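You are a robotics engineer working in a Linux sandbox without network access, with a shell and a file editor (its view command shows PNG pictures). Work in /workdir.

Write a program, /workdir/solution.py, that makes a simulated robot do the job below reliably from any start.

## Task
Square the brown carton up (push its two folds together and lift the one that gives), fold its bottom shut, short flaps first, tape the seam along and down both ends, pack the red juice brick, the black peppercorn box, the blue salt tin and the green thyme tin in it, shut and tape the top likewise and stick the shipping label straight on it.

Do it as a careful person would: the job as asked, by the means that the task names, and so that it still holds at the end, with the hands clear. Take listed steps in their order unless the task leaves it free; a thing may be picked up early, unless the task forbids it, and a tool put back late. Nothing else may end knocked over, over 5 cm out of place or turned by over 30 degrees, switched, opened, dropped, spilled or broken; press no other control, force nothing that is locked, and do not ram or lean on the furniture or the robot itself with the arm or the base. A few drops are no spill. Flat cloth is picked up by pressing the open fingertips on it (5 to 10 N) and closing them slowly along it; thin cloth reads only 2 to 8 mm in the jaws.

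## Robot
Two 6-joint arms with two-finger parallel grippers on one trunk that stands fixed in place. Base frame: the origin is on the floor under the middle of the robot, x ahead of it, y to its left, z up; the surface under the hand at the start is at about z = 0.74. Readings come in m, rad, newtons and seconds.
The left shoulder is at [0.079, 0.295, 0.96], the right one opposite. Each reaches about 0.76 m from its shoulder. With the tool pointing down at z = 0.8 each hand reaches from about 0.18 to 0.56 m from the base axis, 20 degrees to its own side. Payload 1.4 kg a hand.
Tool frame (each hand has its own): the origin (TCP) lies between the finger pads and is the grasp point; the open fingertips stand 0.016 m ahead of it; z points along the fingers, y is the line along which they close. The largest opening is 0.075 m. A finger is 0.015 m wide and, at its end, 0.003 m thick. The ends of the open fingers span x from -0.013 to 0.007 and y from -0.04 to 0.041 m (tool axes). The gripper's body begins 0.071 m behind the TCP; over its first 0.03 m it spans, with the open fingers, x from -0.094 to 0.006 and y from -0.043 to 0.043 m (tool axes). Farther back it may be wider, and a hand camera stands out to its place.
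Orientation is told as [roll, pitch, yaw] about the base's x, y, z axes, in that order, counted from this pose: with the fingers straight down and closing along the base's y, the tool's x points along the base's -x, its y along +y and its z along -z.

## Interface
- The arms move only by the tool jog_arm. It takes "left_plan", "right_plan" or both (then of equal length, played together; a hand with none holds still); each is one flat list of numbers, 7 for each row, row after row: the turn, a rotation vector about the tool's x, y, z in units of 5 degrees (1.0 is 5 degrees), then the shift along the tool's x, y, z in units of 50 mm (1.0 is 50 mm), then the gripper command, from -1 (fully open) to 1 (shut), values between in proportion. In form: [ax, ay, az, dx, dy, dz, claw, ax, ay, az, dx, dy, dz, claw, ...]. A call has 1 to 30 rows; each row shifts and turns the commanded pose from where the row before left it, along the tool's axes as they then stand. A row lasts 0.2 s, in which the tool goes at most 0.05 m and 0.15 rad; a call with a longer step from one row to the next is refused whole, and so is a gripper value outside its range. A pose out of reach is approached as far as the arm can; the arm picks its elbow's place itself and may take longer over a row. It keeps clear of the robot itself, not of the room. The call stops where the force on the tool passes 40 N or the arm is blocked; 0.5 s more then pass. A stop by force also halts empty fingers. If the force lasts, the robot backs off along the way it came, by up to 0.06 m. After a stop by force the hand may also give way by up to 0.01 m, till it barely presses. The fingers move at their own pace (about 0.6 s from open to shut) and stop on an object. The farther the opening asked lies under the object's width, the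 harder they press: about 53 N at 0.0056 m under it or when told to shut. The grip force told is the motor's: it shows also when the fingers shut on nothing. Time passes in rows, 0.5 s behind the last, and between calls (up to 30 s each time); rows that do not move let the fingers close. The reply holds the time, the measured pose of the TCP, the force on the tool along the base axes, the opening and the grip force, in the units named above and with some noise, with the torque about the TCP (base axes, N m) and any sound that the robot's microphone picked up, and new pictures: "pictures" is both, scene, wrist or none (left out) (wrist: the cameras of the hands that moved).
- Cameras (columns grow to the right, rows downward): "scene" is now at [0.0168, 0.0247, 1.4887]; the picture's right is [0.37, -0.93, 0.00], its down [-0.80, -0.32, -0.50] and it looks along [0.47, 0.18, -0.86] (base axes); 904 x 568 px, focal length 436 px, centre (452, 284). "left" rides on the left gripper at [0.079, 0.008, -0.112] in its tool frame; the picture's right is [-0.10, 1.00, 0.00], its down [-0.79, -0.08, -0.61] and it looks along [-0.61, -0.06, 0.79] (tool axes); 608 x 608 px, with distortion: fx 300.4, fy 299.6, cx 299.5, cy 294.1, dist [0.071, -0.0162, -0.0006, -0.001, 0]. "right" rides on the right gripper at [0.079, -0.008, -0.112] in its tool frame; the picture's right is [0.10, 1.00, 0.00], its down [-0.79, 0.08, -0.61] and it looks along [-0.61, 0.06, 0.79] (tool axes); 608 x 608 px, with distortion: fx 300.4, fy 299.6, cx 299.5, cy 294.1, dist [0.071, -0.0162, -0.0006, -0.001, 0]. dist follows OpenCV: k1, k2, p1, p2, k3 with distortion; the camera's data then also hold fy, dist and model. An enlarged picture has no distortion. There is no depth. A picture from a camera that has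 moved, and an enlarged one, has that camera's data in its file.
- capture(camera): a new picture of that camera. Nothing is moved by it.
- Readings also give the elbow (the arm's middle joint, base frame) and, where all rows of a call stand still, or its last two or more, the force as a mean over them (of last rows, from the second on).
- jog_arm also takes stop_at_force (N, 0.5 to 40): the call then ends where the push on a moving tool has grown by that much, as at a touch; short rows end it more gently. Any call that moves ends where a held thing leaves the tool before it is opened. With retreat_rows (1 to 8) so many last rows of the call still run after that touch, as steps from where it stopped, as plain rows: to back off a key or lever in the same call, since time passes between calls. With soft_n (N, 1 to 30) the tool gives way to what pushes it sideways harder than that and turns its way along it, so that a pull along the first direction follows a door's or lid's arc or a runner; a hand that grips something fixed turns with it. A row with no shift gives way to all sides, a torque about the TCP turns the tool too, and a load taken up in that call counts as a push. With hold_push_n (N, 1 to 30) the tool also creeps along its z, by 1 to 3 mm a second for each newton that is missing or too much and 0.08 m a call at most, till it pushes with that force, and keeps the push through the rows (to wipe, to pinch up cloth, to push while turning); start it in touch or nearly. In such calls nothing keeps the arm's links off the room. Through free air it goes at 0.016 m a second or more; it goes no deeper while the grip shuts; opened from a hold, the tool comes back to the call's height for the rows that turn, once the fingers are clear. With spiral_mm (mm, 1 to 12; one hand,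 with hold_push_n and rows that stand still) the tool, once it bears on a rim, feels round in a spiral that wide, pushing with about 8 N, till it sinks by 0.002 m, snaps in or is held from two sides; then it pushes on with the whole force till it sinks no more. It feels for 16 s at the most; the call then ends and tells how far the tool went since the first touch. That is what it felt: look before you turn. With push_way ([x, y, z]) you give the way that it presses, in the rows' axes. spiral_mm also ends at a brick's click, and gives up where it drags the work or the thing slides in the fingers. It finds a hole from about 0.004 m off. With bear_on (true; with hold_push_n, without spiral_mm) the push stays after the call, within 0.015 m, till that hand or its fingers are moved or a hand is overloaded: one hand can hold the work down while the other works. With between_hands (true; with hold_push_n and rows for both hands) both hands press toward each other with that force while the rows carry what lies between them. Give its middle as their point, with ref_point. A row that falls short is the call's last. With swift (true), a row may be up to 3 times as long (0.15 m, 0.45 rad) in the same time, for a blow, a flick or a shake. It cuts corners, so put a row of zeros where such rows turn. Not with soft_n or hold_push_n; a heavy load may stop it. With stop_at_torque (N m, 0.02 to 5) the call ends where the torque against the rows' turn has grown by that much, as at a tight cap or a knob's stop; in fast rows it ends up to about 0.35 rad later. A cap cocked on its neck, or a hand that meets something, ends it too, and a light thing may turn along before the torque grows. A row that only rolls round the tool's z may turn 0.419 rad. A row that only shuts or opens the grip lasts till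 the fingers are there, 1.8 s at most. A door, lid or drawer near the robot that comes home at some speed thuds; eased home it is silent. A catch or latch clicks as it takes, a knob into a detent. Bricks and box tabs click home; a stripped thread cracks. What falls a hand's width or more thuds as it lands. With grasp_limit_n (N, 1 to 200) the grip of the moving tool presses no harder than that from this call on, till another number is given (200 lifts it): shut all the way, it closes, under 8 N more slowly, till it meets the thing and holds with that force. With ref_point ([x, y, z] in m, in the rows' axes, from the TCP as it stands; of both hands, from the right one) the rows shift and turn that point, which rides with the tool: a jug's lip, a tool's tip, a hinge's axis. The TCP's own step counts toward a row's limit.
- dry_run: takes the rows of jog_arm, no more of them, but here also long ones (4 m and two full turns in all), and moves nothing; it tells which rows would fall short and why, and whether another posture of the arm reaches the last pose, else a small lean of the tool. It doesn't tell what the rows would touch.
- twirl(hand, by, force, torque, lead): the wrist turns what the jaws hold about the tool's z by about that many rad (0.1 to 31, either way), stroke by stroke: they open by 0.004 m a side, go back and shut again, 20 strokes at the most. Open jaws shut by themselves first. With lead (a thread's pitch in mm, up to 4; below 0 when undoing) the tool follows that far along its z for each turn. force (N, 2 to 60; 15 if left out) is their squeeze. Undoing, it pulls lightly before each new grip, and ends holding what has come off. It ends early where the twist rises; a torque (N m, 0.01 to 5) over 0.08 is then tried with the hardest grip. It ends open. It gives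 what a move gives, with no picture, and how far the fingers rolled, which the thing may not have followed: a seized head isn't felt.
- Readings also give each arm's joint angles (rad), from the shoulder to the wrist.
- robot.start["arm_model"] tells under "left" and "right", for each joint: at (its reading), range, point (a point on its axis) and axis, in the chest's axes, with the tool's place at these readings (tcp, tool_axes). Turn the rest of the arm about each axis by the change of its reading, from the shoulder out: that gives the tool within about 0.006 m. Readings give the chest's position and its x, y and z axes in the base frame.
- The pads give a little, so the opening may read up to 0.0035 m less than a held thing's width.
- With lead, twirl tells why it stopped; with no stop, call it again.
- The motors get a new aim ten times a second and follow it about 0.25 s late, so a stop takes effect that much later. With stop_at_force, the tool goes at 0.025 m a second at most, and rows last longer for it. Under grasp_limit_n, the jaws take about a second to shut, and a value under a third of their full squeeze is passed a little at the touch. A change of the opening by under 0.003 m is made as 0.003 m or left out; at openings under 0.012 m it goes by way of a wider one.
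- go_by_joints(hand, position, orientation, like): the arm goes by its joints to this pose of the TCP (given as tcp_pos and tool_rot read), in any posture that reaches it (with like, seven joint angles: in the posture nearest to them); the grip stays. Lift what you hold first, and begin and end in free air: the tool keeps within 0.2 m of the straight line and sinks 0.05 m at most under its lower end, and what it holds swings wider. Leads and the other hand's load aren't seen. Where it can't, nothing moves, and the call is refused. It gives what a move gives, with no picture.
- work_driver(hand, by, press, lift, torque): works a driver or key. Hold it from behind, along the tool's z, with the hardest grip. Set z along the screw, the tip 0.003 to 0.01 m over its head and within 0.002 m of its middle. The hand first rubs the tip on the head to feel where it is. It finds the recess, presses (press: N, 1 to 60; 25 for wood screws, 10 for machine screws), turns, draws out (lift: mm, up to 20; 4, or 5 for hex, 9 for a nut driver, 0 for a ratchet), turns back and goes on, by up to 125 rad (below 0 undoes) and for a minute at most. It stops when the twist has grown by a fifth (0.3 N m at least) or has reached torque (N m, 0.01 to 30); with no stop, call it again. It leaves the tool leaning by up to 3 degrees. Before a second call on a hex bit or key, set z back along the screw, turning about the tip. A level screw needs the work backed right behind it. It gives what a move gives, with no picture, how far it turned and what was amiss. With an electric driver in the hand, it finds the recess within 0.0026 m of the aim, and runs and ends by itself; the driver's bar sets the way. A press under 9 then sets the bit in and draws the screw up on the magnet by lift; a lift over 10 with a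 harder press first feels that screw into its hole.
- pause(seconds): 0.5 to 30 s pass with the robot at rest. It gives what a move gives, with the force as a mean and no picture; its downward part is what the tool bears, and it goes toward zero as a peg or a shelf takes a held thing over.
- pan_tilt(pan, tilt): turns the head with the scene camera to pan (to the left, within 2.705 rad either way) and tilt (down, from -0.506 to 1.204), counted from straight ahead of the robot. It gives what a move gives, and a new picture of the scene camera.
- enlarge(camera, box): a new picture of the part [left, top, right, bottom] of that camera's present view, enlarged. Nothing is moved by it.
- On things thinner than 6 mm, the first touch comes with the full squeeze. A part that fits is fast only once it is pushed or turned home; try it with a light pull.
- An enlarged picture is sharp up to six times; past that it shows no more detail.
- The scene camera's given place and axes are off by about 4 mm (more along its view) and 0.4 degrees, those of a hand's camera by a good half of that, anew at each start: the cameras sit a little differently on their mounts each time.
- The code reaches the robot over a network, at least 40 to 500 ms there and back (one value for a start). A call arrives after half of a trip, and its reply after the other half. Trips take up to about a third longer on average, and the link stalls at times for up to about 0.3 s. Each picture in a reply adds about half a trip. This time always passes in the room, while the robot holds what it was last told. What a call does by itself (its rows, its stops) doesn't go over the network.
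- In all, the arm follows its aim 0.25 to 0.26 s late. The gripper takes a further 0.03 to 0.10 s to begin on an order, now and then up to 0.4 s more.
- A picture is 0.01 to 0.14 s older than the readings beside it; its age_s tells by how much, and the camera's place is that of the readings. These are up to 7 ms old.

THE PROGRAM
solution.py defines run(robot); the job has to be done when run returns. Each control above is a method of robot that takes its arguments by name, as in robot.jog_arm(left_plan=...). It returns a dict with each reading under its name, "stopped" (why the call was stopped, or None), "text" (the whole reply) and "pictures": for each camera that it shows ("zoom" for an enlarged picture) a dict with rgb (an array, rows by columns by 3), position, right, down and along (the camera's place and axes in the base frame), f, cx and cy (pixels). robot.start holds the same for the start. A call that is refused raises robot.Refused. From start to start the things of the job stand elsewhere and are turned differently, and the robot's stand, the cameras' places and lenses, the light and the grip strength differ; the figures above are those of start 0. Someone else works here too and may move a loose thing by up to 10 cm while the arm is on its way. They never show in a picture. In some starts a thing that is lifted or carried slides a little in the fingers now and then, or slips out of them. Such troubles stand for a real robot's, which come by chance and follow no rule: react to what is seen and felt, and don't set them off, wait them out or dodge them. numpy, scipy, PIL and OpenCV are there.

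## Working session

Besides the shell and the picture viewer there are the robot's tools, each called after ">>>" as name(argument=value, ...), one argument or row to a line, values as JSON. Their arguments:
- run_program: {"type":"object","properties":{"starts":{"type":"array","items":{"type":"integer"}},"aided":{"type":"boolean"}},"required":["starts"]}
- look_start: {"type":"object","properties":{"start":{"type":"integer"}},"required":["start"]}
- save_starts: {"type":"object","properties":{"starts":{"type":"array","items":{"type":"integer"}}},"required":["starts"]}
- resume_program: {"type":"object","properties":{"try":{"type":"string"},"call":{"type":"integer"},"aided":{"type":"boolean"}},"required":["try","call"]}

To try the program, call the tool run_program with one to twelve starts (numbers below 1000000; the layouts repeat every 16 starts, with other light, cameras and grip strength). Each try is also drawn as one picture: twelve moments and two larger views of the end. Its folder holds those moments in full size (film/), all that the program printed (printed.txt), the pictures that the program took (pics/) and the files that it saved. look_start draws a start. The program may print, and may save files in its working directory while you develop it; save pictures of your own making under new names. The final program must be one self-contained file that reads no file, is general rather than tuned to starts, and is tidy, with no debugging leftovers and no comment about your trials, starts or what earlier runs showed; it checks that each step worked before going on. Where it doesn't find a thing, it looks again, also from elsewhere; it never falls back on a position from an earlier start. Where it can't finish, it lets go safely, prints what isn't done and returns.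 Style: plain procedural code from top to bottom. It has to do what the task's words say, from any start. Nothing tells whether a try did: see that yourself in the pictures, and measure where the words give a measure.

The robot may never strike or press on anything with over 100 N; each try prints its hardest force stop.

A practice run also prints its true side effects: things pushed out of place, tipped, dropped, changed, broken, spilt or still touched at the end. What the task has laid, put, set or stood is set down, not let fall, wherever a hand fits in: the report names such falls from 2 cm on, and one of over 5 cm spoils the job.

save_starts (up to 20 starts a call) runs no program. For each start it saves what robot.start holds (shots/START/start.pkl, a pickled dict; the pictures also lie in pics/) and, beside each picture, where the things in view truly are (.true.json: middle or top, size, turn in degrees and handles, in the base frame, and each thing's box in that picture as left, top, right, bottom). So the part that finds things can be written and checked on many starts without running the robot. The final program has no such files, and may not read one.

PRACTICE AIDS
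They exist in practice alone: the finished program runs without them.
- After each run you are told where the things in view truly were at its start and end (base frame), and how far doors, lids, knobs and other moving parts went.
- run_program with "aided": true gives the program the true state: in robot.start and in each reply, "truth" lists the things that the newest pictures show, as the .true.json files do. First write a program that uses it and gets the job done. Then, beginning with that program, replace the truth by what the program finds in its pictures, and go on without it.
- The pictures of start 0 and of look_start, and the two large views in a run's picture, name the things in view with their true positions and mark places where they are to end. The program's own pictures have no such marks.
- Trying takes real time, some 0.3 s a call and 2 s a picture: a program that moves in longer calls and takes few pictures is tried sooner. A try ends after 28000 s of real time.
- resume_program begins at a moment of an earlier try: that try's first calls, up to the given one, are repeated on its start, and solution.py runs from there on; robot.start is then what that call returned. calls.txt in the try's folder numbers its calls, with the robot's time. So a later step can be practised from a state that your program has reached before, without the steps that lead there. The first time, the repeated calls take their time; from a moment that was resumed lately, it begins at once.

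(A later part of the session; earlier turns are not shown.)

View /workdir/v/all0.png

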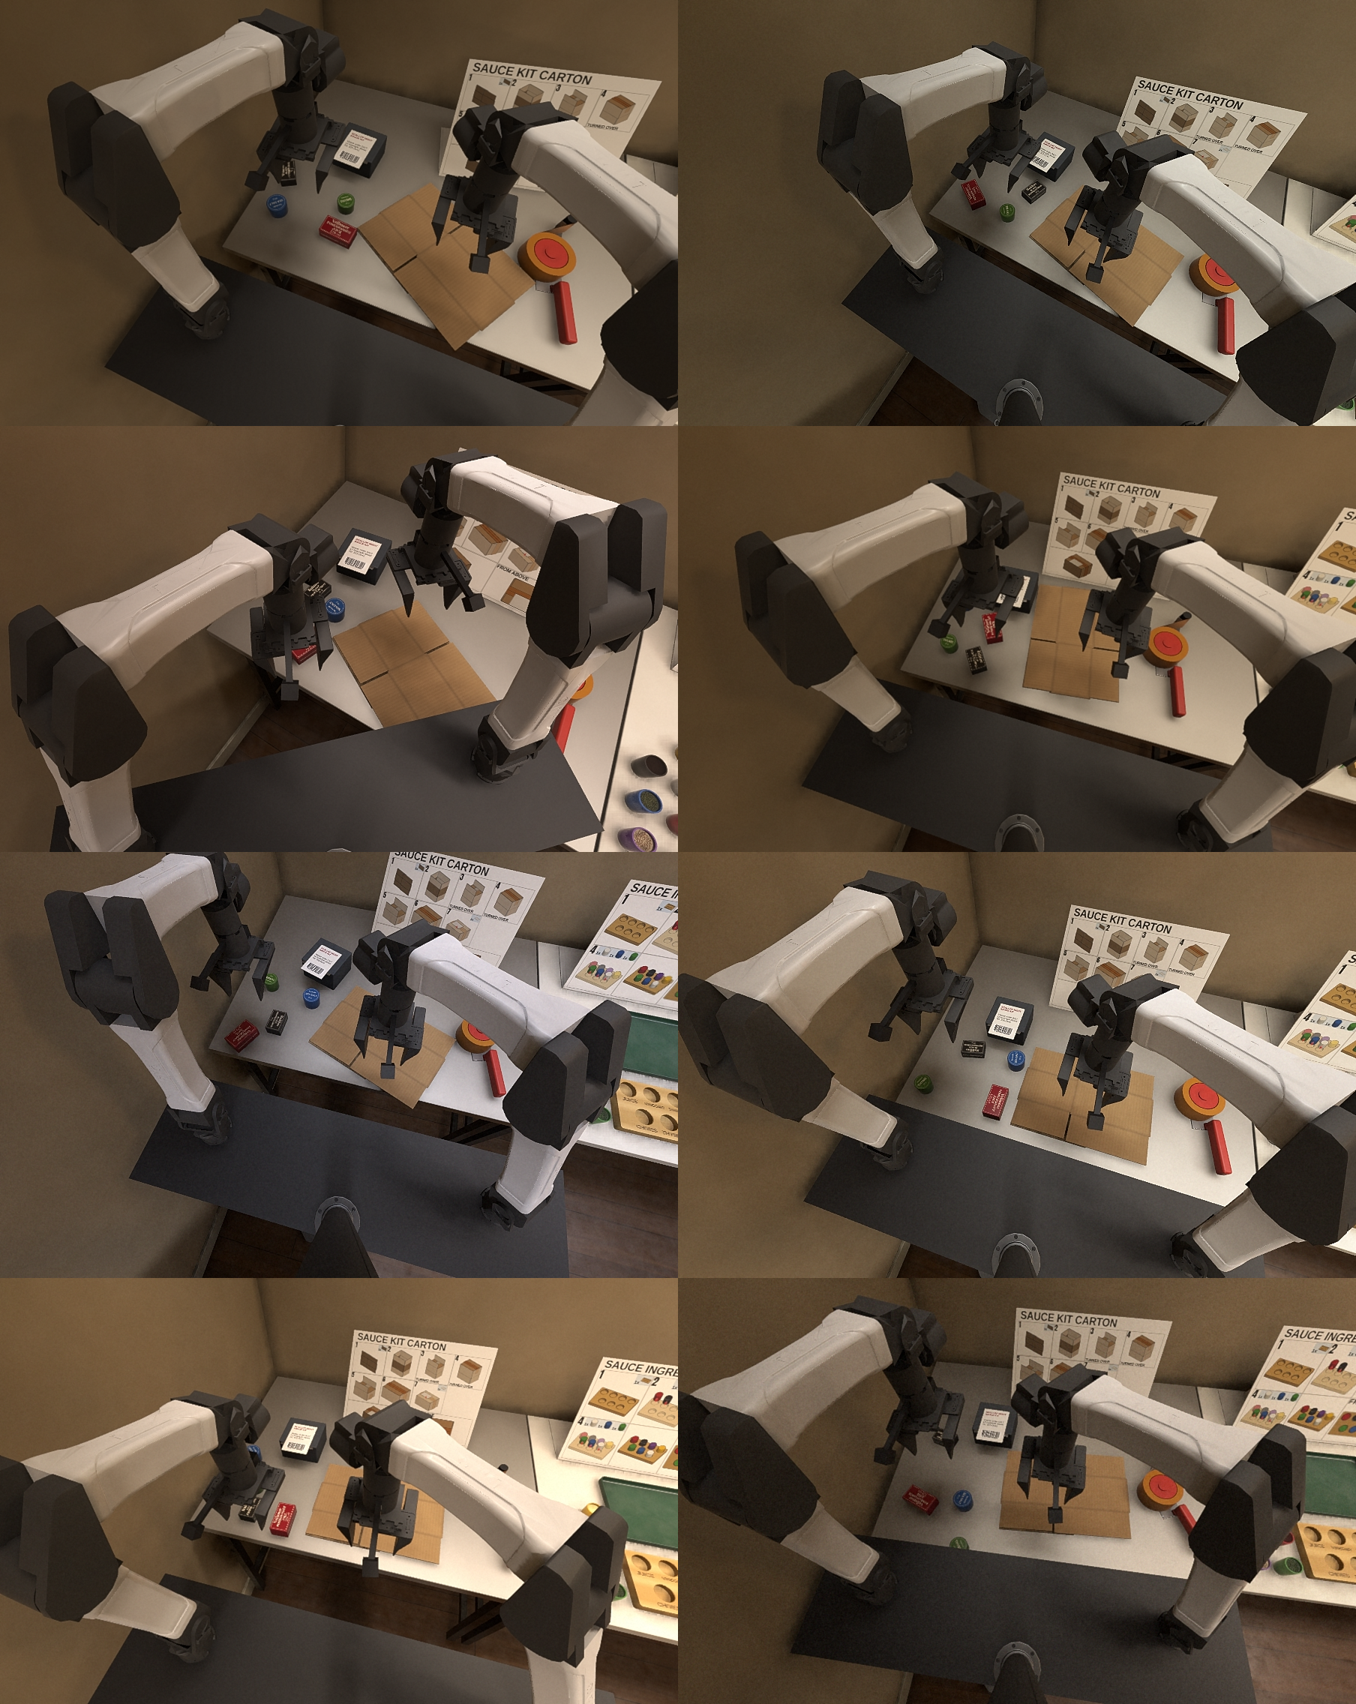

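View /workdir/v/all1.png

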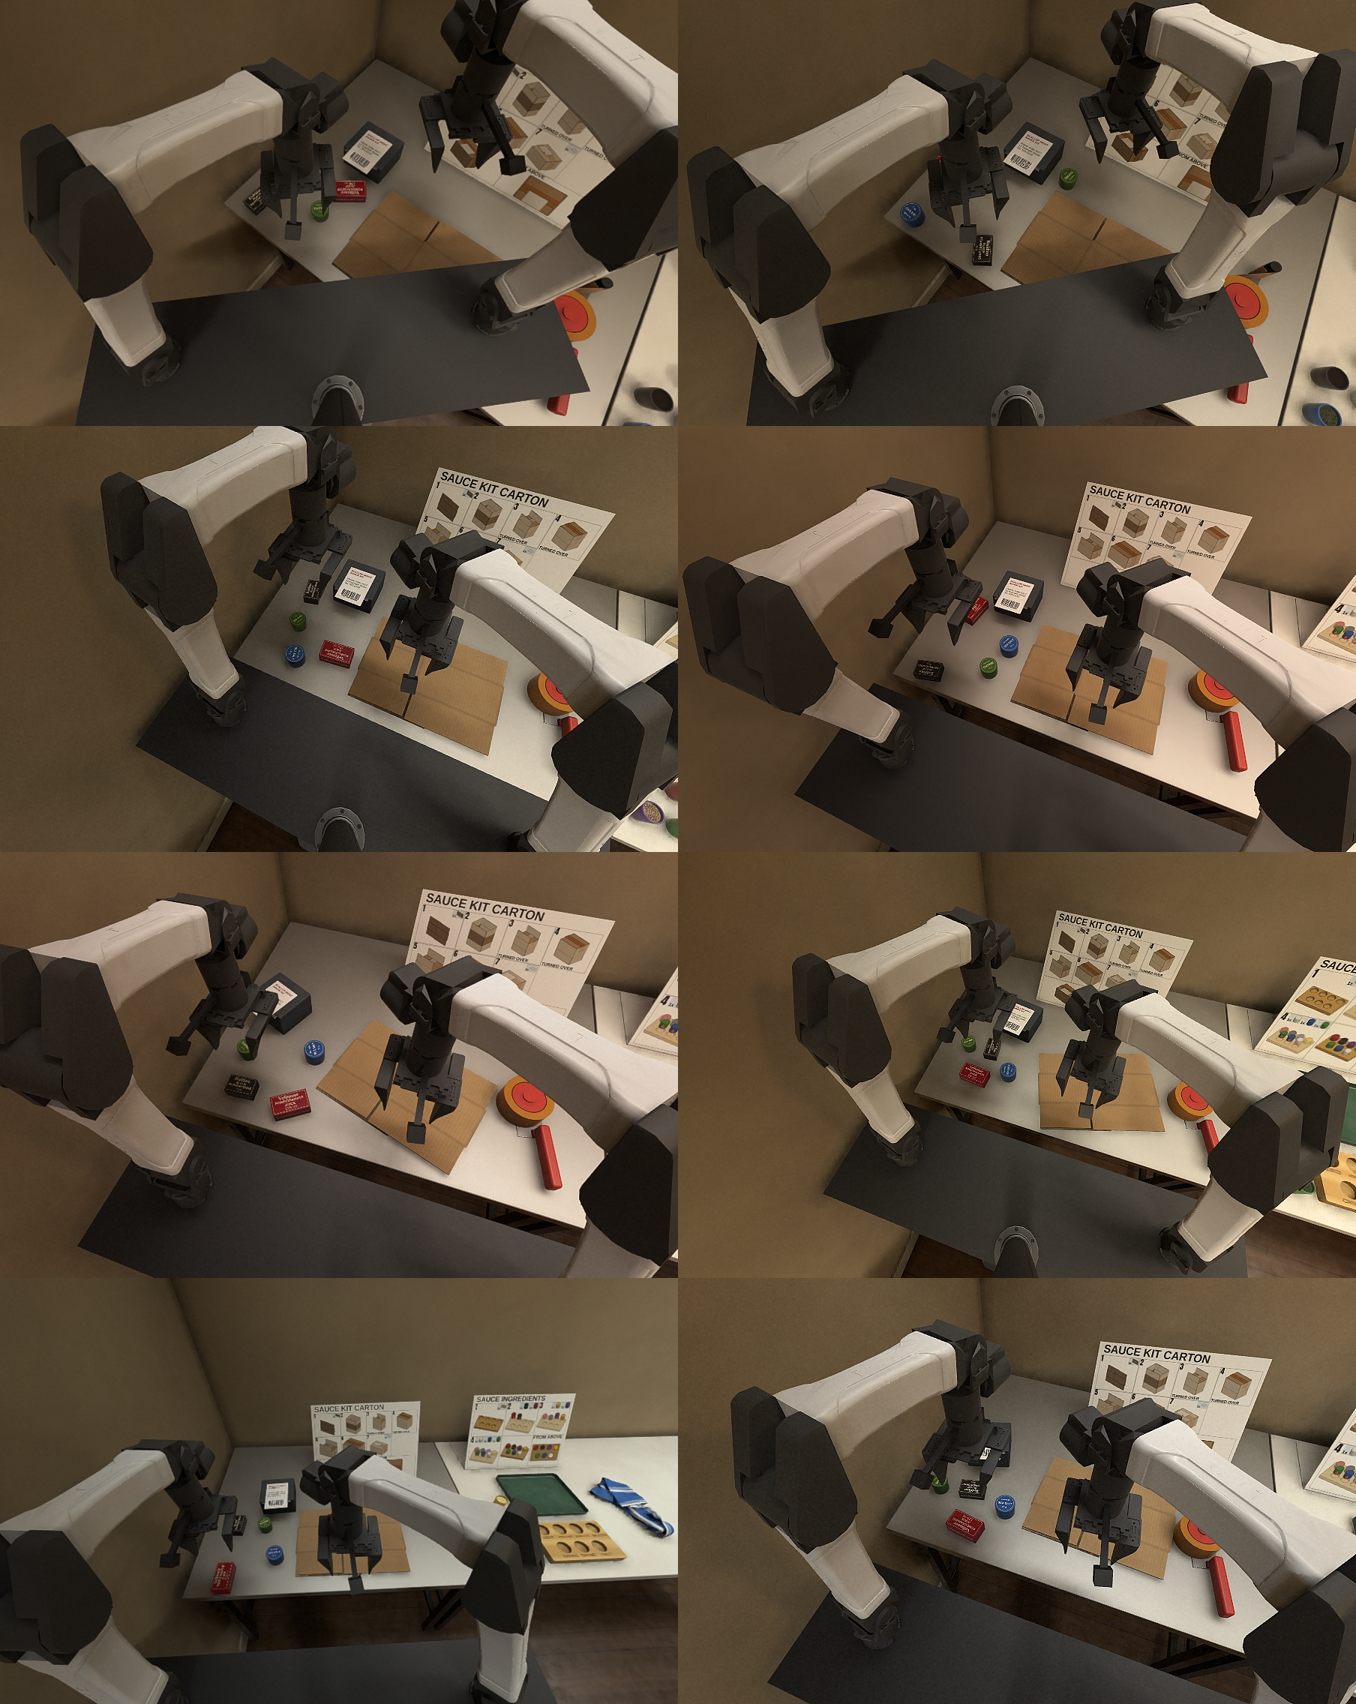

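```bash
cd /workdir; cat > tab.py <<'E'
import json,pickle,sys,numpy as np
for s in map(int,sys.argv[1:]):
    T={}
    for c in ['scene','left','right']:
        for t in json.load(open(f'shots/{s}/pics/000_{c}.true.json'))['things']:
            T[t['name']]=t
    d=pickle.load(open(f'shots/{s}/start.pkl','rb'))
    print('==',s,'chest',d['chest position'],d['head pan, tilt'],'L',d['left_tcp_pos'],'R',d['right_tcp_pos'],'f',d['pictures']['scene']['f'])
    for n,t in T.items():
        if 'size' in t: print('   %-22s'%n,t.get('centre',t.get('top')),t['size'],t['yaw'],t.get('tilt'))
E
python3 tab.py 0 1 2 3 4 5 6 7 8 9 10 11 12 13 14 15
```

```text
== 0 chest [0.0, -0.0, 0.9597] [0.375, 1.044] L [0.3184, 0.2291, 1.0098] R [0.3252, -0.0785, 0.9559] f 435.6
   brown carton           [0.449, -0.025, 0.742] [0.21, 0.106, 0.004] -124.0 0
   red juice brick        [0.367, 0.168, 0.758] [0.085, 0.048, 0.036] -97.0 0
   brown carton inside    [0.41, 0.001, 0.818] [0.198, 0.138] -124.0 None
   black peppercorn box   [0.488, 0.368, 0.755] [0.068, 0.044, 0.03] 29.0 0
   blue salt tin          [0.378, 0.344, 0.76] [0.052, 0.052, 0.04] 135.0 0
   green thyme tin        [0.45, 0.18, 0.759] [0.046, 0.046, 0.038] -50.0 0
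   shipping label         [0.592, 0.208, 0.815] [0.076, 0.114, 0.0] -95.0 0
== 1 chest [-0.0, 0.0, 0.9602] [0.517, 1.059] L [0.3007, 0.259, 0.98] R [0.2699, 0.0003, 0.9551] f 367.3
   brown carton           [0.413, 0.04, 0.742] [0.21, 0.106, 0.004] -105.0 0
   red juice brick        [0.348, 0.387, 0.758] [0.085, 0.048, 0.036] 56.0 0
   brown carton inside    [0.368, 0.052, 0.818] [0.198, 0.138] -105.0 None
   black peppercorn box   [0.453, 0.229, 0.755] [0.068, 0.044, 0.03] -18.0 0
   blue salt tin          [0.536, 0.399, 0.76] [0.052, 0.052, 0.04] -25.0 0
   green thyme tin        [0.343, 0.261, 0.759] [0.046, 0.046, 0.038] 39.0 0
   shipping label         [0.557, 0.246, 0.815] [0.076, 0.114, 0.0] -96.0 0
   label feeder           [0.583, 0.243, 0.777] [0.12, 0.118, 0.075] -96.0 0
== 2 chest [0.0001, -0.0001, 0.9599] [-0.23, 1.051] L [0.2744, -0.0043, 0.9571] R [0.3411, -0.2653, 0.9559] f 457.6
   brown carton           [0.368, -0.245, 0.742] [0.21, 0.106, 0.004] -166.0 0
   red juice brick        [0.421, -0.031, 0.758] [0.085, 0.048, 0.036] -65.0 0
   brown carton inside    [0.357, -0.199, 0.818] [0.198, 0.138] -166.0 None
   black peppercorn box   [0.576, -0.089, 0.755] [0.068, 0.044, 0.03] -54.0 0
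   blue salt tin          [0.504, -0.121, 0.76] [0.052, 0.052, 0.04] 34.0 0
   green thyme tin        [0.653, -0.038, 0.759] [0.046, 0.046, 0.038] 104.0 0
   shipping label         [0.627, -0.218, 0.815] [0.076, 0.114, 0.0] -128.0 0
   label feeder           [0.647, -0.234, 0.777] [0.12, 0.118, 0.075] -128.0 0
== 3 chest [0.0, -0.0001, 0.9603] [0.284, 1.056] L [0.2833, 0.1794, 1.0018] R [0.3241, -0.08, 0.9553] f 385.7
   brown carton           [0.394, -0.03, 0.742] [0.21, 0.106, 0.004] 7.0 0
   red juice brick        [0.422, 0.218, 0.758] [0.085, 0.048, 0.036] 29.0 0
   brown carton inside    [0.399, -0.077, 0.818] [0.198, 0.138] 7.0 None
   black peppercorn box   [0.312, 0.229, 0.755] [0.068, 0.044, 0.03] -145.0 0
   blue salt tin          [0.492, 0.33, 0.76] [0.052, 0.052, 0.04] -139.0 0
   green thyme tin        [0.337, 0.319, 0.759] [0.046, 0.046, 0.038] -91.0 0
   shipping label         [0.535, 0.188, 0.815] [0.076, 0.114, 0.0] -89.0 0
   red tape gun           [0.455, -0.279, 0.769] [0.307, 0.125, 0.058] 5.0 0
== 4 chest [0.0001, -0.0001, 0.9598] [0.26, 1.147] L [0.3537, 0.3306, 0.9548] R [0.2728, -0.0046, 0.9566] f 376.9
   brown carton           [0.459, 0.059, 0.742] [0.21, 0.106, 0.004] -111.0 0
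   red juice brick        [0.337, 0.388, 0.758] [0.085, 0.048, 0.036] 155.0 0
   brown carton inside    [0.415, 0.075, 0.818] [0.198, 0.138] -111.0 None
   black peppercorn box   [0.408, 0.307, 0.755] [0.068, 0.044, 0.03] 179.0 0
   blue salt tin          [0.515, 0.23, 0.76] [0.052, 0.052, 0.04] -92.0 0
   green thyme tin        [0.543, 0.374, 0.759] [0.046, 0.046, 0.038] 81.0 0
   shipping label         [0.619, 0.225, 0.815] [0.076, 0.114, 0.0] -108.0 0
   label feeder           [0.644, 0.217, 0.777] [0.12, 0.118, 0.075] -108.0 0
== 5 chest [-0.0001, 0.0001, 0.9601] [0.304, 1.063] L [0.2794, 0.275, 1.0218] R [0.2667, -0.0508, 0.9558] f 378.2
   brown carton           [0.355, 0.0, 0.742] [0.21, 0.106, 0.004] -90.0 0
   red juice brick        [0.269, 0.156, 0.758] [0.085, 0.048, 0.036] -179.0 0
   brown carton inside    [0.308, 0.0, 0.818] [0.198, 0.138] -90.0 None
   black peppercorn box   [0.411, 0.278, 0.755] [0.068, 0.044, 0.03] 103.0 0
   blue salt tin          [0.408, 0.142, 0.76] [0.052, 0.052, 0.04] 12.0 0
   green thyme tin        [0.258, 0.366, 0.759] [0.046, 0.046, 0.038] -17.0 0
   shipping label         [0.5, 0.2, 0.815] [0.076, 0.114, 0.0] -90.0 0
   label feeder           [0.526, 0.2, 0.777] [0.12, 0.118, 0.075] -90.0 0
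== 6 chest [-0.0001, 0.0002, 0.9602] [0.248, 0.956] L [0.2782, 0.2793, 0.9546] R [0.2722, 0.0206, 0.9827] f 412.8
   brown carton           [0.505, 0.1, 0.742] [0.21, 0.106, 0.004] -90.0 0
   red juice brick        [0.398, 0.269, 0.758] [0.085, 0.048, 0.036] 2.0 0
   brown carton inside    [0.458, 0.1, 0.818] [0.198, 0.138] -90.0 None
   black peppercorn box   [0.41, 0.37, 0.755] [0.068, 0.044, 0.03] 0.0 0
   blue salt tin          [0.594, 0.443, 0.76] [0.052, 0.052, 0.04] -133.0 0
   green thyme tin        [0.488, 0.39, 0.759] [0.046, 0.046, 0.038] -179.0 0
   shipping label         [0.65, 0.3, 0.815] [0.076, 0.114, 0.0] -90.0 0
== 7 chest [-0.0002, 0.0003, 0.96] [0.136, 1.112] L [0.3178, 0.228, 1.0007] R [0.2731, -0.0226, 0.955] f 379.0
   brown carton           [0.391, -0.005, 0.742] [0.21, 0.106, 0.004] -87.0 0
   red juice brick        [0.306, 0.318, 0.758] [0.085, 0.048, 0.036] 68.0 0
   brown carton inside    [0.344, -0.008, 0.818] [0.198, 0.138] -87.0 None
   black peppercorn box   [0.524, 0.302, 0.755] [0.068, 0.044, 0.03] 74.0 0
   blue salt tin          [0.318, 0.199, 0.76] [0.052, 0.052, 0.04] 167.0 0
   green thyme tin        [0.189, 0.181, 0.759] [0.046, 0.046, 0.038] -144.0 0
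   shipping label         [0.549, 0.151, 0.815] [0.076, 0.114, 0.0] -92.0 0
   label feeder           [0.575, 0.15, 0.777] [0.12, 0.118, 0.075] -92.0 0
== 8 chest [-0.0002, -0.0, 0.96] [-0.122, 1.124] L [0.2734, 0.0249, 0.9566] R [0.303, -0.2515, 1.0185] f 420.0
   brown carton           [0.251, -0.18, 0.742] [0.21, 0.106, 0.004] -135.0 0
   red juice brick        [0.415, -0.086, 0.758] [0.085, 0.048, 0.036] 83.0 0
   brown carton inside    [0.218, -0.147, 0.818] [0.198, 0.138] -135.0 None
   black peppercorn box   [0.42, 0.15, 0.755] [0.068, 0.044, 0.03] -49.0 0
   blue salt tin          [0.529, -0.017, 0.76] [0.052, 0.052, 0.04] 35.0 0
   green thyme tin        [0.366, -0.004, 0.759] [0.046, 0.046, 0.038] -91.0 0
   shipping label         [0.495, -0.142, 0.815] [0.076, 0.114, 0.0] -135.0 0
   label feeder           [0.513, -0.16, 0.777] [0.12, 0.118, 0.075] -135.0 0
== 9 chest [0.0001, 0.0002, 0.9599] [-0.192, 1.119] L [0.2737, 0.0031, 0.9575] R [0.357, -0.2886, 0.9552] f 431.2
   brown carton           [0.251, -0.18, 0.742] [0.21, 0.106, 0.004] -135.0 0
   red juice brick        [0.53, 0.056, 0.758] [0.085, 0.048, 0.036] -106.0 0
   brown carton inside    [0.218, -0.147, 0.818] [0.198, 0.138] -135.0 None
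   black peppercorn box   [0.285, 0.013, 0.755] [0.068, 0.044, 0.03] 167.0 0
   blue salt tin          [0.408, 0.167, 0.76] [0.052, 0.052, 0.04] 38.0 0
   green thyme tin        [0.431, -0.234, 0.759] [0.046, 0.046, 0.038] 127.0 0
   shipping label         [0.495, -0.142, 0.815] [0.076, 0.114, 0.0] -135.0 0
   label feeder           [0.513, -0.16, 0.777] [0.12, 0.118, 0.075] -135.0 0
   leaflet                [0.455, -0.533, 0.873] [0.42, 0.193, 0.265] -135.0 0
== 10 chest [0.0, -0.0, 0.9599] [0.429, 1.096] L [0.3154, 0.2412, 1.013] R [0.2724, -0.0001, 0.9557] f 394.1
   brown carton           [0.355, 0.0, 0.742] [0.21, 0.106, 0.004] -90.0 0
   red juice brick        [0.311, 0.171, 0.758] [0.085, 0.048, 0.036] 97.0 0
   brown carton inside    [0.308, 0.0, 0.818] [0.198, 0.138] -90.0 None
   black peppercorn box   [0.47, 0.322, 0.755] [0.068, 0.044, 0.03] 13.0 0
   blue salt tin          [0.259, 0.268, 0.76] [0.052, 0.052, 0.04] -166.0 0
   green thyme tin        [0.357, 0.312, 0.759] [0.046, 0.046, 0.038] 158.0 0
   shipping label         [0.5, 0.2, 0.815] [0.076, 0.114, 0.0] -90.0 0
   label feeder           [0.526, 0.2, 0.777] [0.12, 0.118, 0.075] -90.0 0
== 11 chest [-0.0, -0.0001, 0.9599] [0.382, 1.007] L [0.2628, 0.2941, 0.9972] R [0.2726, -0.0202, 0.9558] f 408.6
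   brown carton           [0.405, 0.05, 0.742] [0.21, 0.106, 0.004] -90.0 0
   red juice brick        [0.497, 0.362, 0.758] [0.085, 0.048, 0.036] -11.0 0
   brown carton inside    [0.358, 0.05, 0.818] [0.198, 0.138] -90.0 None
   black peppercorn box   [0.27, 0.383, 0.755] [0.068, 0.044, 0.03] 103.0 0
   blue salt tin          [0.415, 0.213, 0.76] [0.052, 0.052, 0.04] -22.0 0
   green thyme tin        [0.334, 0.237, 0.759] [0.046, 0.046, 0.038] -35.0 0
   shipping label         [0.55, 0.25, 0.815] [0.076, 0.114, 0.0] -90.0 0
   label feeder           [0.576, 0.25, 0.777] [0.12, 0.118, 0.075] -90.0 0
== 12 chest [-0.0, -0.0001, 0.9598] [0.311, 1.026] L [0.2966, 0.3135, 0.9546] R [0.2707, -0.0193, 0.9559] f 459.3
   red juice brick        [0.296, 0.224, 0.758] [0.085, 0.048, 0.036] -56.0 0
   brown carton inside    [0.408, 0.065, 0.818] [0.198, 0.138] -108.0 None
   black peppercorn box   [0.304, 0.352, 0.755] [0.068, 0.044, 0.03] -86.0 0
   blue salt tin          [0.446, 0.219, 0.76] [0.052, 0.052, 0.04] 30.0 0
   green thyme tin        [0.404, 0.384, 0.759] [0.046, 0.046, 0.038] -115.0 0
   shipping label         [0.531, 0.364, 0.815] [0.076, 0.114, 0.0] -115.0 0
   label feeder           [0.554, 0.353, 0.777] [0.12, 0.118, 0.075] -115.0 0
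   red tape gun           [0.427, -0.3, 0.769] [0.307, 0.125, 0.058] 12.0 0
== 13 chest [-0.0001, 0.0001, 0.9601] [0.318, 1.054] L [0.3317, 0.214, 0.9878] R [0.2692, -0.0362, 0.9562] f 348.4
   brown carton           [0.393, -0.04, 0.742] [0.21, 0.106, 0.004] -73.0 0
   red juice brick        [0.337, 0.263, 0.758] [0.085, 0.048, 0.036] -95.0 0
   brown carton inside    [0.348, -0.054, 0.818] [0.198, 0.138] -73.0 None
   black peppercorn box   [0.447, 0.246, 0.755] [0.068, 0.044, 0.03] -175.0 0
   blue salt tin          [0.377, 0.166, 0.76] [0.052, 0.052, 0.04] 11.0 0
   green thyme tin        [0.439, 0.327, 0.759] [0.046, 0.046, 0.038] -46.0 0
   shipping label         [0.55, 0.195, 0.815] [0.076, 0.114, 0.0] -100.0 0
   label feeder           [0.576, 0.19, 0.777] [0.12, 0.118, 0.075] -100.0 0
== 14 chest [-0.0001, 0.0001, 0.9599] [-0.054, 0.824] L [0.3488, 0.2666, 0.9761] R [0.2722, -0.0324, 0.9915] f 344.5
   brown carton           [0.507, 0.003, 0.742] [0.21, 0.106, 0.004] -91.0 0
   red juice brick        [0.379, 0.316, 0.758] [0.085, 0.048, 0.036] 0.0 0
   brown carton inside    [0.46, 0.004, 0.818] [0.198, 0.138] -91.0 None
   black peppercorn box   [0.57, 0.315, 0.755] [0.068, 0.044, 0.03] -3.0 0
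   blue salt tin          [0.445, 0.171, 0.76] [0.052, 0.052, 0.04] -84.0 0
   green thyme tin        [0.563, 0.219, 0.759] [0.046, 0.046, 0.038] -60.0 0
   shipping label         [0.651, 0.18, 0.815] [0.076, 0.114, 0.0] -87.0 0
   label feeder           [0.677, 0.181, 0.777] [0.12, 0.118, 0.075] -87.0 0
== 15 chest [0.0, -0.0, 0.9601] [0.344, 0.974] L [0.3148, 0.237, 1.0029] R [0.272, -0.0095, 0.9826] f 439.7
   brown carton           [0.521, 0.04, 0.742] [0.21, 0.106, 0.004] -93.0 0
   red juice brick        [0.347, 0.281, 0.758] [0.085, 0.048, 0.036] 82.0 0
   brown carton inside    [0.474, 0.043, 0.818] [0.198, 0.138] -93.0 None
   black peppercorn box   [0.457, 0.31, 0.755] [0.068, 0.044, 0.03] 103.0 0
   blue salt tin          [0.431, 0.206, 0.76] [0.052, 0.052, 0.04] -78.0 0
   green thyme tin        [0.441, 0.401, 0.759] [0.046, 0.046, 0.038] 178.0 0
   shipping label         [0.577, 0.312, 0.815] [0.076, 0.114, 0.0] -73.0 0
   label feeder           [0.602, 0.32, 0.777] [0.12, 0.118, 0.075] -73.0 0
   red tape gun           [0.481, -0.286, 0.769] [0.307, 0.125, 0.058] 12.0 0
```

```bash
cd /workdir; cat > solution.py <<'E'
import numpy as np, pickle
from PIL import Image
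from scipy.spatial.transform import Rotation as Rot
R0=np.diag([-1.,1,-1])
def rotm(rpy): return Rot.from_euler('xyz',rpy).as_matrix()@R0
def run(robot):
    s=robot.start
    print([a for a in dir(robot) if not a.startswith('_')])
    print(s['truth'])
    r=robot.go_by_joints(hand='left',position=[0.15,0.45,1.05],orientation=[0,0,0.6]); print(r['text'])
    r=robot.go_by_joints(hand='right',position=[0.2,-0.52,1.05],orientation=[0,0,-0.6]); print(r['text'])
    r=robot.pan_tilt(pan=0,tilt=0.95); print(r['text']); print(r.keys())
    for t in r['truth']: print(t)
    r=robot.enlarge(camera='scene',box=[400,50,700,250]); print(r['text']); print({k:v for k,v in r['pictures']['zoom'].items() if k!='rgb'}, r['pictures']['zoom']['rgb'].shape)
    r=robot.enlarge(camera='scene',box=[520,200,760,420])
    r=robot.enlarge(camera='scene',box=[280,160,420,300])
    r=robot.enlarge(camera='scene',box=[350,200,620,430])
    r=robot.go_by_joints(hand='right',position=[0.5,-0.28,0.9],orientation=[0,0,0]); print(r['text'])
    r=robot.capture(camera='right')
    r=robot.go_by_joints(hand='left',position=[0.5,0.2,0.9],orientation=[0,-0.3,0]); print(r['text'])
    r=robot.capture(camera='left')
    r=robot.capture(camera='scene')
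    for t in r['truth']: print(t)
E
```

```text
(no output)
```

>>> run_program(
  starts=[5],
  aided=true,
)

```text
start 5: the program crashed; ended at 0 s after 1 calls; force stops 0; side effects: none; picture: runs/002_start5/film.png
truly, at the start (base frame, m): brown carton middle [0.355, 0.0, 0.742], turned -90.0 degrees; red juice brick middle [0.269, 0.156, 0.758], turned -179.0 degrees; brown carton inside top [0.308, 0.0, 0.818], turned -90.0 degrees; black peppercorn box middle [0.411, 0.278, 0.755], turned 103.0 degrees; blue salt tin middle [0.408, 0.142, 0.76], turned 12.0 degrees; green thyme tin middle [0.258, 0.366, 0.759], turned -17.0 degrees; shipping label middle [0.5, 0.2, 0.815], turned -90.0 degrees; brown carton front bottom flap middle [0.264, 0.0, 0.742], turned to 0.0 degrees (shut 90.0, open 0.0); brown carton left bottom flap middle [0.268, 0.03, 0.748], turned to 0.0 degrees (shut 90.0, open 0.0); brown carton back bottom flap middle [0.264, -0.15, 0.751], turned to 0.0 degrees (shut 90.0, open 0.0); brown carton left wall middle [0.355, 0.03, 0.748], turned to 2.0 degrees (shut 90.0, open 0.0); brown carton back wall middle [0.355, -0.15, 0.751], turned to 178.0 degrees (shut 90.0, open 0.0); brown carton left top flap middle [0.442, 0.03, 0.748], turned to 0.0 degrees (shut 90.0, open 0.0); brown carton front top flap middle [0.446, 0.0, 0.742], turned to 0.0 degrees (shut 90.0, open 0.0); brown carton back top flap middle [0.446, -0.15, 0.751], turned to 0.0 degrees (shut 90.0, open 0.0); label feeder middle [0.526, 0.2, 0.777], turned -90.0 degrees
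truly, at the end (base frame, m): brown carton middle [0.355, 0.0, 0.742], turned -90.0 degrees; red juice brick middle [0.269, 0.156, 0.758], turned -179.0 degrees; brown carton inside top [0.308, 0.0, 0.818], turned -90.0 degrees; black peppercorn box middle [0.411, 0.278, 0.755], turned 103.0 degrees; blue salt tin middle [0.408, 0.142, 0.76], turned 12.0 degrees; green thyme tin middle [0.258, 0.366, 0.759], turned -17.0 degrees; shipping label middle [0.5, 0.2, 0.815], turned -90.0 degrees; brown carton front bottom flap middle [0.264, 0.0, 0.742], turned to 0.0 degrees (shut 90.0, open 0.0); brown carton left bottom flap middle [0.268, 0.03, 0.748], turned to 0.0 degrees (shut 90.0, open 0.0); brown carton back bottom flap middle [0.264, -0.15, 0.751], turned to 0.0 degrees (shut 90.0, open 0.0); brown carton left wall middle [0.355, 0.03, 0.748], turned to 2.0 degrees (shut 90.0, open 0.0); brown carton back wall middle [0.355, -0.15, 0.751], turned to 178.0 degrees (shut 90.0, open 0.0); brown carton left top flap middle [0.442, 0.03, 0.748], turned to 0.0 degrees (shut 90.0, open 0.0); brown carton front top flap middle [0.446, 0.0, 0.742], turned to 0.0 degrees (shut 90.0, open 0.0); brown carton back top flap middle [0.446, -0.15, 0.751], turned to 0.0 degrees (shut 90.0, open 0.0); label feeder middle [0.526, 0.2, 0.777], turned -90.0 degrees
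truly, parts that move: brown carton front bottom flap turns from 90 (shut) to 0 (open) degrees: 0 at the start, 0 to 0 on the way, 0 at the end; brown carton left bottom flap turns from 90 (shut) to 0 (open) degrees: 0 at the start, 0 to 0 on the way, 0 at the end; brown carton back bottom flap turns from 90 (shut) to 0 (open) degrees: 0 at the start, 0 to 0 on the way, 0 at the end; brown carton left wall turns from 90 (shut) to 0 (open) degrees: 2 at the start, 2 to 2 on the way, 2 at the end; brown carton back wall turns from 90 (shut) to 0 (open) degrees: 178 at the start, 178 to 178 on the way, 178 at the end; brown carton left top flap turns from 90 (shut) to 0 (open) degrees: 0 at the start, 0 to 0 on the way, 0 at the end; brown carton front top flap turns from 90 (shut) to 0 (open) degrees: 0 at the start, 0 to 0 on the way, 0 at the end; brown carton back top flap turns from 90 (shut) to 0 (open) degrees: 0 at the start, 0 to 0 on the way, 0 at the end
_z': [0.814, 0.816]}, {'name': 'brown carton front bottom flap', 'centre': [0.264, 0.0, 0.742], 'handles': [[0.234, 0.034, 0.742]], 'moves': 'turns', 'axis': [0.0, 1.0, 0.0], 'pivot': [0.302, 0.0, 0.742], 'now': 0.0, 'shut_open': [90.0, 0.0]}, {'name': 'brown carton left bottom flap', 'centre': [0.268, 0.03, 0.748], 'handles': [[0.238, 0.006, 0.749]], 'moves': 'turns', 'axis': [0.0, -1.0, 0.03], 'pivot': [0.306, 0.03, 0.748], 'now': 0.0, 'shut_open': [90.0, 0.0]}, {'name': 'brown carton back bottom flap', 'centre': [0.264, -0.15, 0.751], 'handles': [[0.234, -0.184, 0.751]], 'moves': 'turns', 'axis': [0.0, -1.0, 0.0], 'pivot': [0.302, -0.15, 0.751], 'now': 0.0, 'shut_open': [90.0, 0.0]}, {'name': 'brown carton left wall', 'centre': [0.355, 0.03, 0.748], 'moves': 'turns', 'axis': [-1.0, 0.0, 0.0], 'pivot': [0.355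, -0.045, 0.749], 'now': 2.0, 'shut_open': [90.0, 0.0]}, {'name': 'brown carton back wall', 'centre': [0.355, -0.15, 0.751], 'moves': 'turns', 'axis': [-1.0, 0.0, 0.0], 'pivot': [0.355, -0.255, 0.749], 'now': 178.0, 'shut_open': [90.0, 0.0]}, {'name': 'brown carton left top flap', 'centre': [0.442, 0.03, 0.748], 'handles': [[0.472, 0.03, 0.748]], 'moves': 'turns', 'axis': [0.0, 1.0, -0.03], 'pivot': [0.404, 0.03, 0.748], 'now': 0.0, 'shut_open': [90.0, 0.0]}, {'name': 'brown carton front top flap', 'centre': [0.446, 0.0, 0.742], 'handles': [[0.476, 0.0, 0.742]], 'moves': 'turns', 'axis': [0.0, -1.0, 0.0], 'pivot': [0.408, 0.0, 0.742], 'now': 0.0, 'shut_open': [90.0, 0.0]}, {'name': 'brown carton back top flap', 'centre': [0.446, -0.15, 0.751], 'handles': [[0.476, -0.15, 0.751]], 'moves': 'turns', 'axis': [0.0, 1.0, 0.0], 'pivot': [0.408, -0.15, 0.751], 'now': 0.0, 'shut_open': [90.0, 0.0]}, {'name': 'label feeder', 'centre': [0.526, 0.2, 0.777], 'size': [0.12, 0.118, 0.075], 'yaw': -90.0, 'tilt': 0, 'foot_top_z': [0.74, 0.815]}]
Traceback (most recent call last):
  File "solution.py", line 10, in run
    r=robot.go_by_joints(hand='left',position=[0.15,0.45,1.05],orientation=[0,0,0.6]); print(r['text'])
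Refused: it found no way there; nothing moved
```

```bash
cd /workdir; cat > kin.py <<'E'
import numpy as np
from scipy.spatial.transform import Rotation as Rot
R0=np.diag([-1.,1,-1])
def rotm(rpy): return Rot.from_euler('xyz',rpy).as_matrix()@R0
def rpy_of(R): return Rot.from_matrix(R@R0).as_euler('xyz')
def expm(w): return Rot.from_rotvec(w).as_matrix()
def logm(R): return Rot.from_matrix(R).as_rotvec()
def make_model(start):
    M={}
    C=np.array(start['chest axes']).T; c=np.array(start['chest position'])
    for h in ('left','right'):
        m=start['arm_model'][h]; k=[0,1,3,4,5,6]
        ax=np.array(m['axis'])[k]@C.T; ax/=np.linalg.norm(ax,axis=1)[:,None]
        U,_,V=np.linalg.svd(C@np.array(m['tool_axes']).T)
        M[h]=dict(at=np.array(m['at'])[k],rng=np.array(m['range'])[k],pt=np.array(m['point'])[k]@C.T+c,ax=ax,tcp=C@np.array(m['tcp'])+c,R=U@V)
    return M
def fk(m,q,full=False):
    R=np.eye(3);t=np.zeros(3);P=[];A=[]
    for i in range(6):
        P.append(R@m['pt'][i]+t);A.append(R@m['ax'][i])
        E=expm(m['ax'][i]*(q[i]-m['at'][i]))
        t=t+R@(m['pt'][i]-E@m['pt'][i]);R=R@E
    p=R@m['tcp']+t
    if full: return p,R@m['R'],np.array(P),np.array(A)
    return p,R@m['R']
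def ik(m,p,R,q0,it=40):
    q=np.array(q0,float)
    for _ in range(it):
        pp,RR,P,A=fk(m,q,True)
        e=np.r_[p-pp,0.2*logm(R@RR.T)]
        if np.linalg.norm(e)<1e-5: break
        J=np.r_[np.cross(A,pp-P).T,0.2*A.T]
        dq=np.linalg.solve(J.T@J+1e-5*np.eye(6),J.T@e)
        dq*=min(1,0.5/np.abs(dq).max())
        q=np.clip(q+dq,m['rng'][:,0],m['rng'][:,1])
    return q,np.linalg.norm(e)
E
python3 -c "
from kin import *
import pickle
np.set_printoptions(suppress=True,precision=4)
d=pickle.load(open('shots/0/start.pkl','rb'));M=make_model(d)
for h in M:
    print(h);p,R,P,A=fk(M[h],np.array([0,0,np.pi/2,np.pi/2,np.pi/2,0]),True);print(p);print(R);print(P);print(A)
for s in range(1,16,3):
    e=pickle.load(open(f'shots/{s}/start.pkl','rb'))
    for h in M:
        q=np.array(e[h+'_joint angles'])[[0,1,3,4,5,6]];p,R=fk(M[h],q);print(p-e[h+'_tcp_pos'],rpy_of(R)-e[h+'_tool_rot'])
print(ik(M['left'],np.array([0.15,0.45,1.05]),rotm([0,0,.6]),M['left']['at']))
for z in [0.75,0.8,0.85,0.9,0.95,1.0,1.05,1.1]:
    ok=[x for x in np.arange(0.1,0.8,0.01) if ik(M['left'],np.array([x,0.3,z]),rotm([0,0,0]),M['left']['at'])[1]<1e-3]
    print(z,(min(ok),max(ok)) if ok else None)
"

```

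```text
left
[0.2809 0.3001 1.0434]
[[-1.     -0.0004 -0.0001]
 [-0.0004  1.     -0.    ]
 [ 0.0001 -0.     -1.    ]]
[[0.0599 0.3    0.9188]
 [0.0799 0.3001 0.9597]
 [0.0799 0.3001 1.2237]
 [0.3249 0.3001 1.2836]
 [0.3644 0.3002 1.2097]
 [0.3249 0.3001 1.1744]]
[[ 0.      0.     -1.    ]
 [-0.0005  1.      0.    ]
 [-0.0005  1.      0.    ]
 [-0.0005  1.     -0.    ]
 [ 1.      0.0004  0.    ]
 [ 0.0001 -0.      1.    ]]
right
[ 0.2811 -0.2999  1.0435]
[[-1.     -0.0004 -0.0001]
 [-0.0004  1.     -0.    ]
 [ 0.0001 -0.     -1.    ]]
[[ 0.0601 -0.3     0.9188]
 [ 0.0801 -0.2999  0.9597]
 [ 0.0801 -0.2999  1.2237]
 [ 0.3252 -0.2998  1.2837]
 [ 0.3647 -0.2998  1.2097]
 [ 0.3251 -0.2999  1.1744]]
[[ 0.      0.      1.    ]
 [-0.0004  1.      0.    ]
 [-0.0004  1.      0.    ]
 [-0.0004  1.      0.    ]
 [-1.     -0.0003  0.0001]
 [-0.0001 -0.     -1.    ]]
[-0.0004  0.0003 -0.0003] [ 0.0011  0.0002 -0.0006]
[ 0.0002 -0.     -0.0005] [0.0004 0.0009 0.0003]
[ 0.0003 -0.     -0.0001] [ 0.0008 -0.0007 -0.0016]
[ 0.0001 -0.0004 -0.0004] [0.0009 0.0012 0.0004]
[ 0.0001 -0.0001 -0.0001] [-0.001  -0.0004  0.0004]
[-0.0001  0.     -0.0003] [-0.0008  0.0006  0.0004]
[ 0.0003  0.0002 -0.0002] [-0.     -0.0017  0.0024]
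[ 0.0001 -0.0003 -0.0003] [-0.0004 -0.0005 -0.0006]
[ 0.0003  0.0003 -0.0002] [ 0.     -0.0005  0.0004]
[ 0.0001  0.     -0.0004] [-0.0005  0.0008 -0.0016]
(array([-0.9445, -0.1756,  1.6993,  1.5359,  1.5708, -0.3449]), np.float64(0.02582848785936309))
0.75 (np.float64(0.12), np.float64(0.5499999999999998))
0.8 (np.float64(0.1), np.float64(0.5399999999999998))
0.85 (np.float64(0.1), np.float64(0.5299999999999998))
0.9 (np.float64(0.1), np.float64(0.5099999999999998))
0.95 (np.float64(0.1), np.float64(0.46999999999999986))
1.0 (np.float64(0.15999999999999998), np.float64(0.4099999999999998))
1.05 None
1.1 None
```

```bash
cd /workdir; cat > solution.py <<'E'
import numpy as np, pickle
def run(robot):
    s=robot.start
    f=open('log.txt','w')
    def P(*a): print(*a,file=f,flush=True)
    r=robot.go_by_joints(hand='left',position=[0.2,0.5,1.0],orientation=[0,0,0.6]); P(r['text'])
    r=robot.go_by_joints(hand='right',position=[0.2,-0.52,1.0],orientation=[0,0,-0.6]); P(r['text'])
    r=robot.pan_tilt(pan=0,tilt=0.95); P(r['text']); P(r.keys())
    for t in r['truth']: P(t)
    r=robot.enlarge(camera='scene',box=[380,60,640,260]); P(r['text']); P({k:v for k,v in r['pictures']['zoom'].items() if k!='rgb'}, r['pictures']['zoom']['rgb'].shape)
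    r=robot.enlarge(camera='scene',box=[520,220,720,420])
    r=robot.enlarge(camera='scene',box=[300,200,420,320])
    r=robot.enlarge(camera='scene',box=[370,240,600,430])
    r=robot.go_by_joints(hand='right',position=[0.48,-0.33,0.87],orientation=[0,0,0]); P(r['text'])
    r=robot.capture(camera='right')
    r=robot.go_by_joints(hand='left',position=[0.42,0.2,0.87],orientation=[0,-0.3,0]); P(r['text'])
    r=robot.capture(camera='left')
    r=robot.capture(camera='scene')
E
```

```text
(no output)
```

>>> run_program(
  starts=[5],
  aided=true,
)

```text
start 5: the program ran to its end; ended at 9 s after 12 calls; force stops 1, the hardest at 40 N; side effects: none; picture: runs/003_start5/film.png
truly, at the start (base frame, m): brown carton middle [0.355, 0.0, 0.742], turned -90.0 degrees; red juice brick middle [0.269, 0.156, 0.758], turned -179.0 degrees; brown carton inside top [0.308, 0.0, 0.818], turned -90.0 degrees; black peppercorn box middle [0.411, 0.278, 0.755], turned 103.0 degrees; blue salt tin middle [0.408, 0.142, 0.76], turned 12.0 degrees; green thyme tin middle [0.258, 0.366, 0.759], turned -17.0 degrees; shipping label middle [0.5, 0.2, 0.815], turned -90.0 degrees; brown carton front bottom flap middle [0.264, 0.0, 0.742], turned to 0.0 degrees (shut 90.0, open 0.0); brown carton left bottom flap middle [0.268, 0.03, 0.748], turned to 0.0 degrees (shut 90.0, open 0.0); brown carton back bottom flap middle [0.264, -0.15, 0.751], turned to 0.0 degrees (shut 90.0, open 0.0); brown carton left wall middle [0.355, 0.03, 0.748], turned to 2.0 degrees (shut 90.0, open 0.0); brown carton back wall middle [0.355, -0.15, 0.751], turned to 178.0 degrees (shut 90.0, open 0.0); brown carton left top flap middle [0.442, 0.03, 0.748], turned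 to 0.0 degrees (shut 90.0, open 0.0); brown carton front top flap middle [0.446, 0.0, 0.742], turned to 0.0 degrees (shut 90.0, open 0.0); brown carton back top flap middle [0.446, -0.15, 0.751], turned to 0.0 degrees (shut 90.0, open 0.0); label feeder middle [0.526, 0.2, 0.777], turned -90.0 degrees
truly, at the end (base frame, m): brown carton middle [0.355, 0.0, 0.742], turned -90.0 degrees; red juice brick middle [0.269, 0.156, 0.758], turned -179.0 degrees; brown carton inside top [0.308, 0.0, 0.818], turned -90.0 degrees; black peppercorn box middle [0.411, 0.278, 0.755], turned 103.0 degrees; blue salt tin middle [0.408, 0.142, 0.76], turned 12.0 degrees; green thyme tin middle [0.258, 0.366, 0.759], turned -17.0 degrees; shipping label middle [0.5, 0.2, 0.815], turned -90.0 degrees; red tape gun middle [0.404, -0.381, 0.769], turned 10.0 degrees; label feeder middle [0.526, 0.2, 0.777], turned -90.0 degrees; brown carton right top flap middle [0.443, -0.18, 0.744], turned to -0.0 degrees (shut 90.0, open 0.0); brown carton left top flap middle [0.442, 0.03, 0.748], turned to 0.0 degrees (shut 90.0, open 0.0); brown carton back top flap middle [0.446, -0.15, 0.751], turned to 0.0 degrees (shut 90.0, open 0.0); brown carton left wall middle [0.355, 0.03, 0.748], turned to 2.0 degrees (shut 90.0, open 0.0); brown carton right wall middle [0.355, -0.18, 0.744], turned to 2.0 degrees (shut 90.0, open 0.0); brown carton front top flap middle [0.446, 0.0, 0.742], turned to 0.0 degrees (shut 90.0, open 0.0); brown carton back wall middle [0.355, -0.15, 0.751], turned to 178.0 degrees (shut 90.0, open 0.0)
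truly, parts that move: brown carton front bottom flap turns from 90 (shut) to 0 (open) degrees: 0 at the start, 0 to 0 on the way, 0 at the end; brown carton left bottom flap turns from 90 (shut) to 0 (open) degrees: 0 at the start, 0 to 0 on the way, 0 at the end; brown carton back bottom flap turns from 90 (shut) to 0 (open) degrees: 0 at the start, 0 to 0 on the way, 0 at the end; brown carton left wall turns from 90 (shut) to 0 (open) degrees: 2 at the start, 2 to 2 on the way, 2 at the end; brown carton back wall turns from 90 (shut) to 0 (open) degrees: 178 at the start, 178 to 178 on the way, 178 at the end; brown carton left top flap turns from 90 (shut) to 0 (open) degrees: 0 at the start, 0 to 0 on the way, 0 at the end; brown carton front top flap turns from 90 (shut) to 0 (open) degrees: 0 at the start, 0 to 0 on the way, 0 at the end; brown carton back top flap turns from 90 (shut) to 0 (open) degrees: 0 at the start, 0 to 0 on the way, 0 at the end
```

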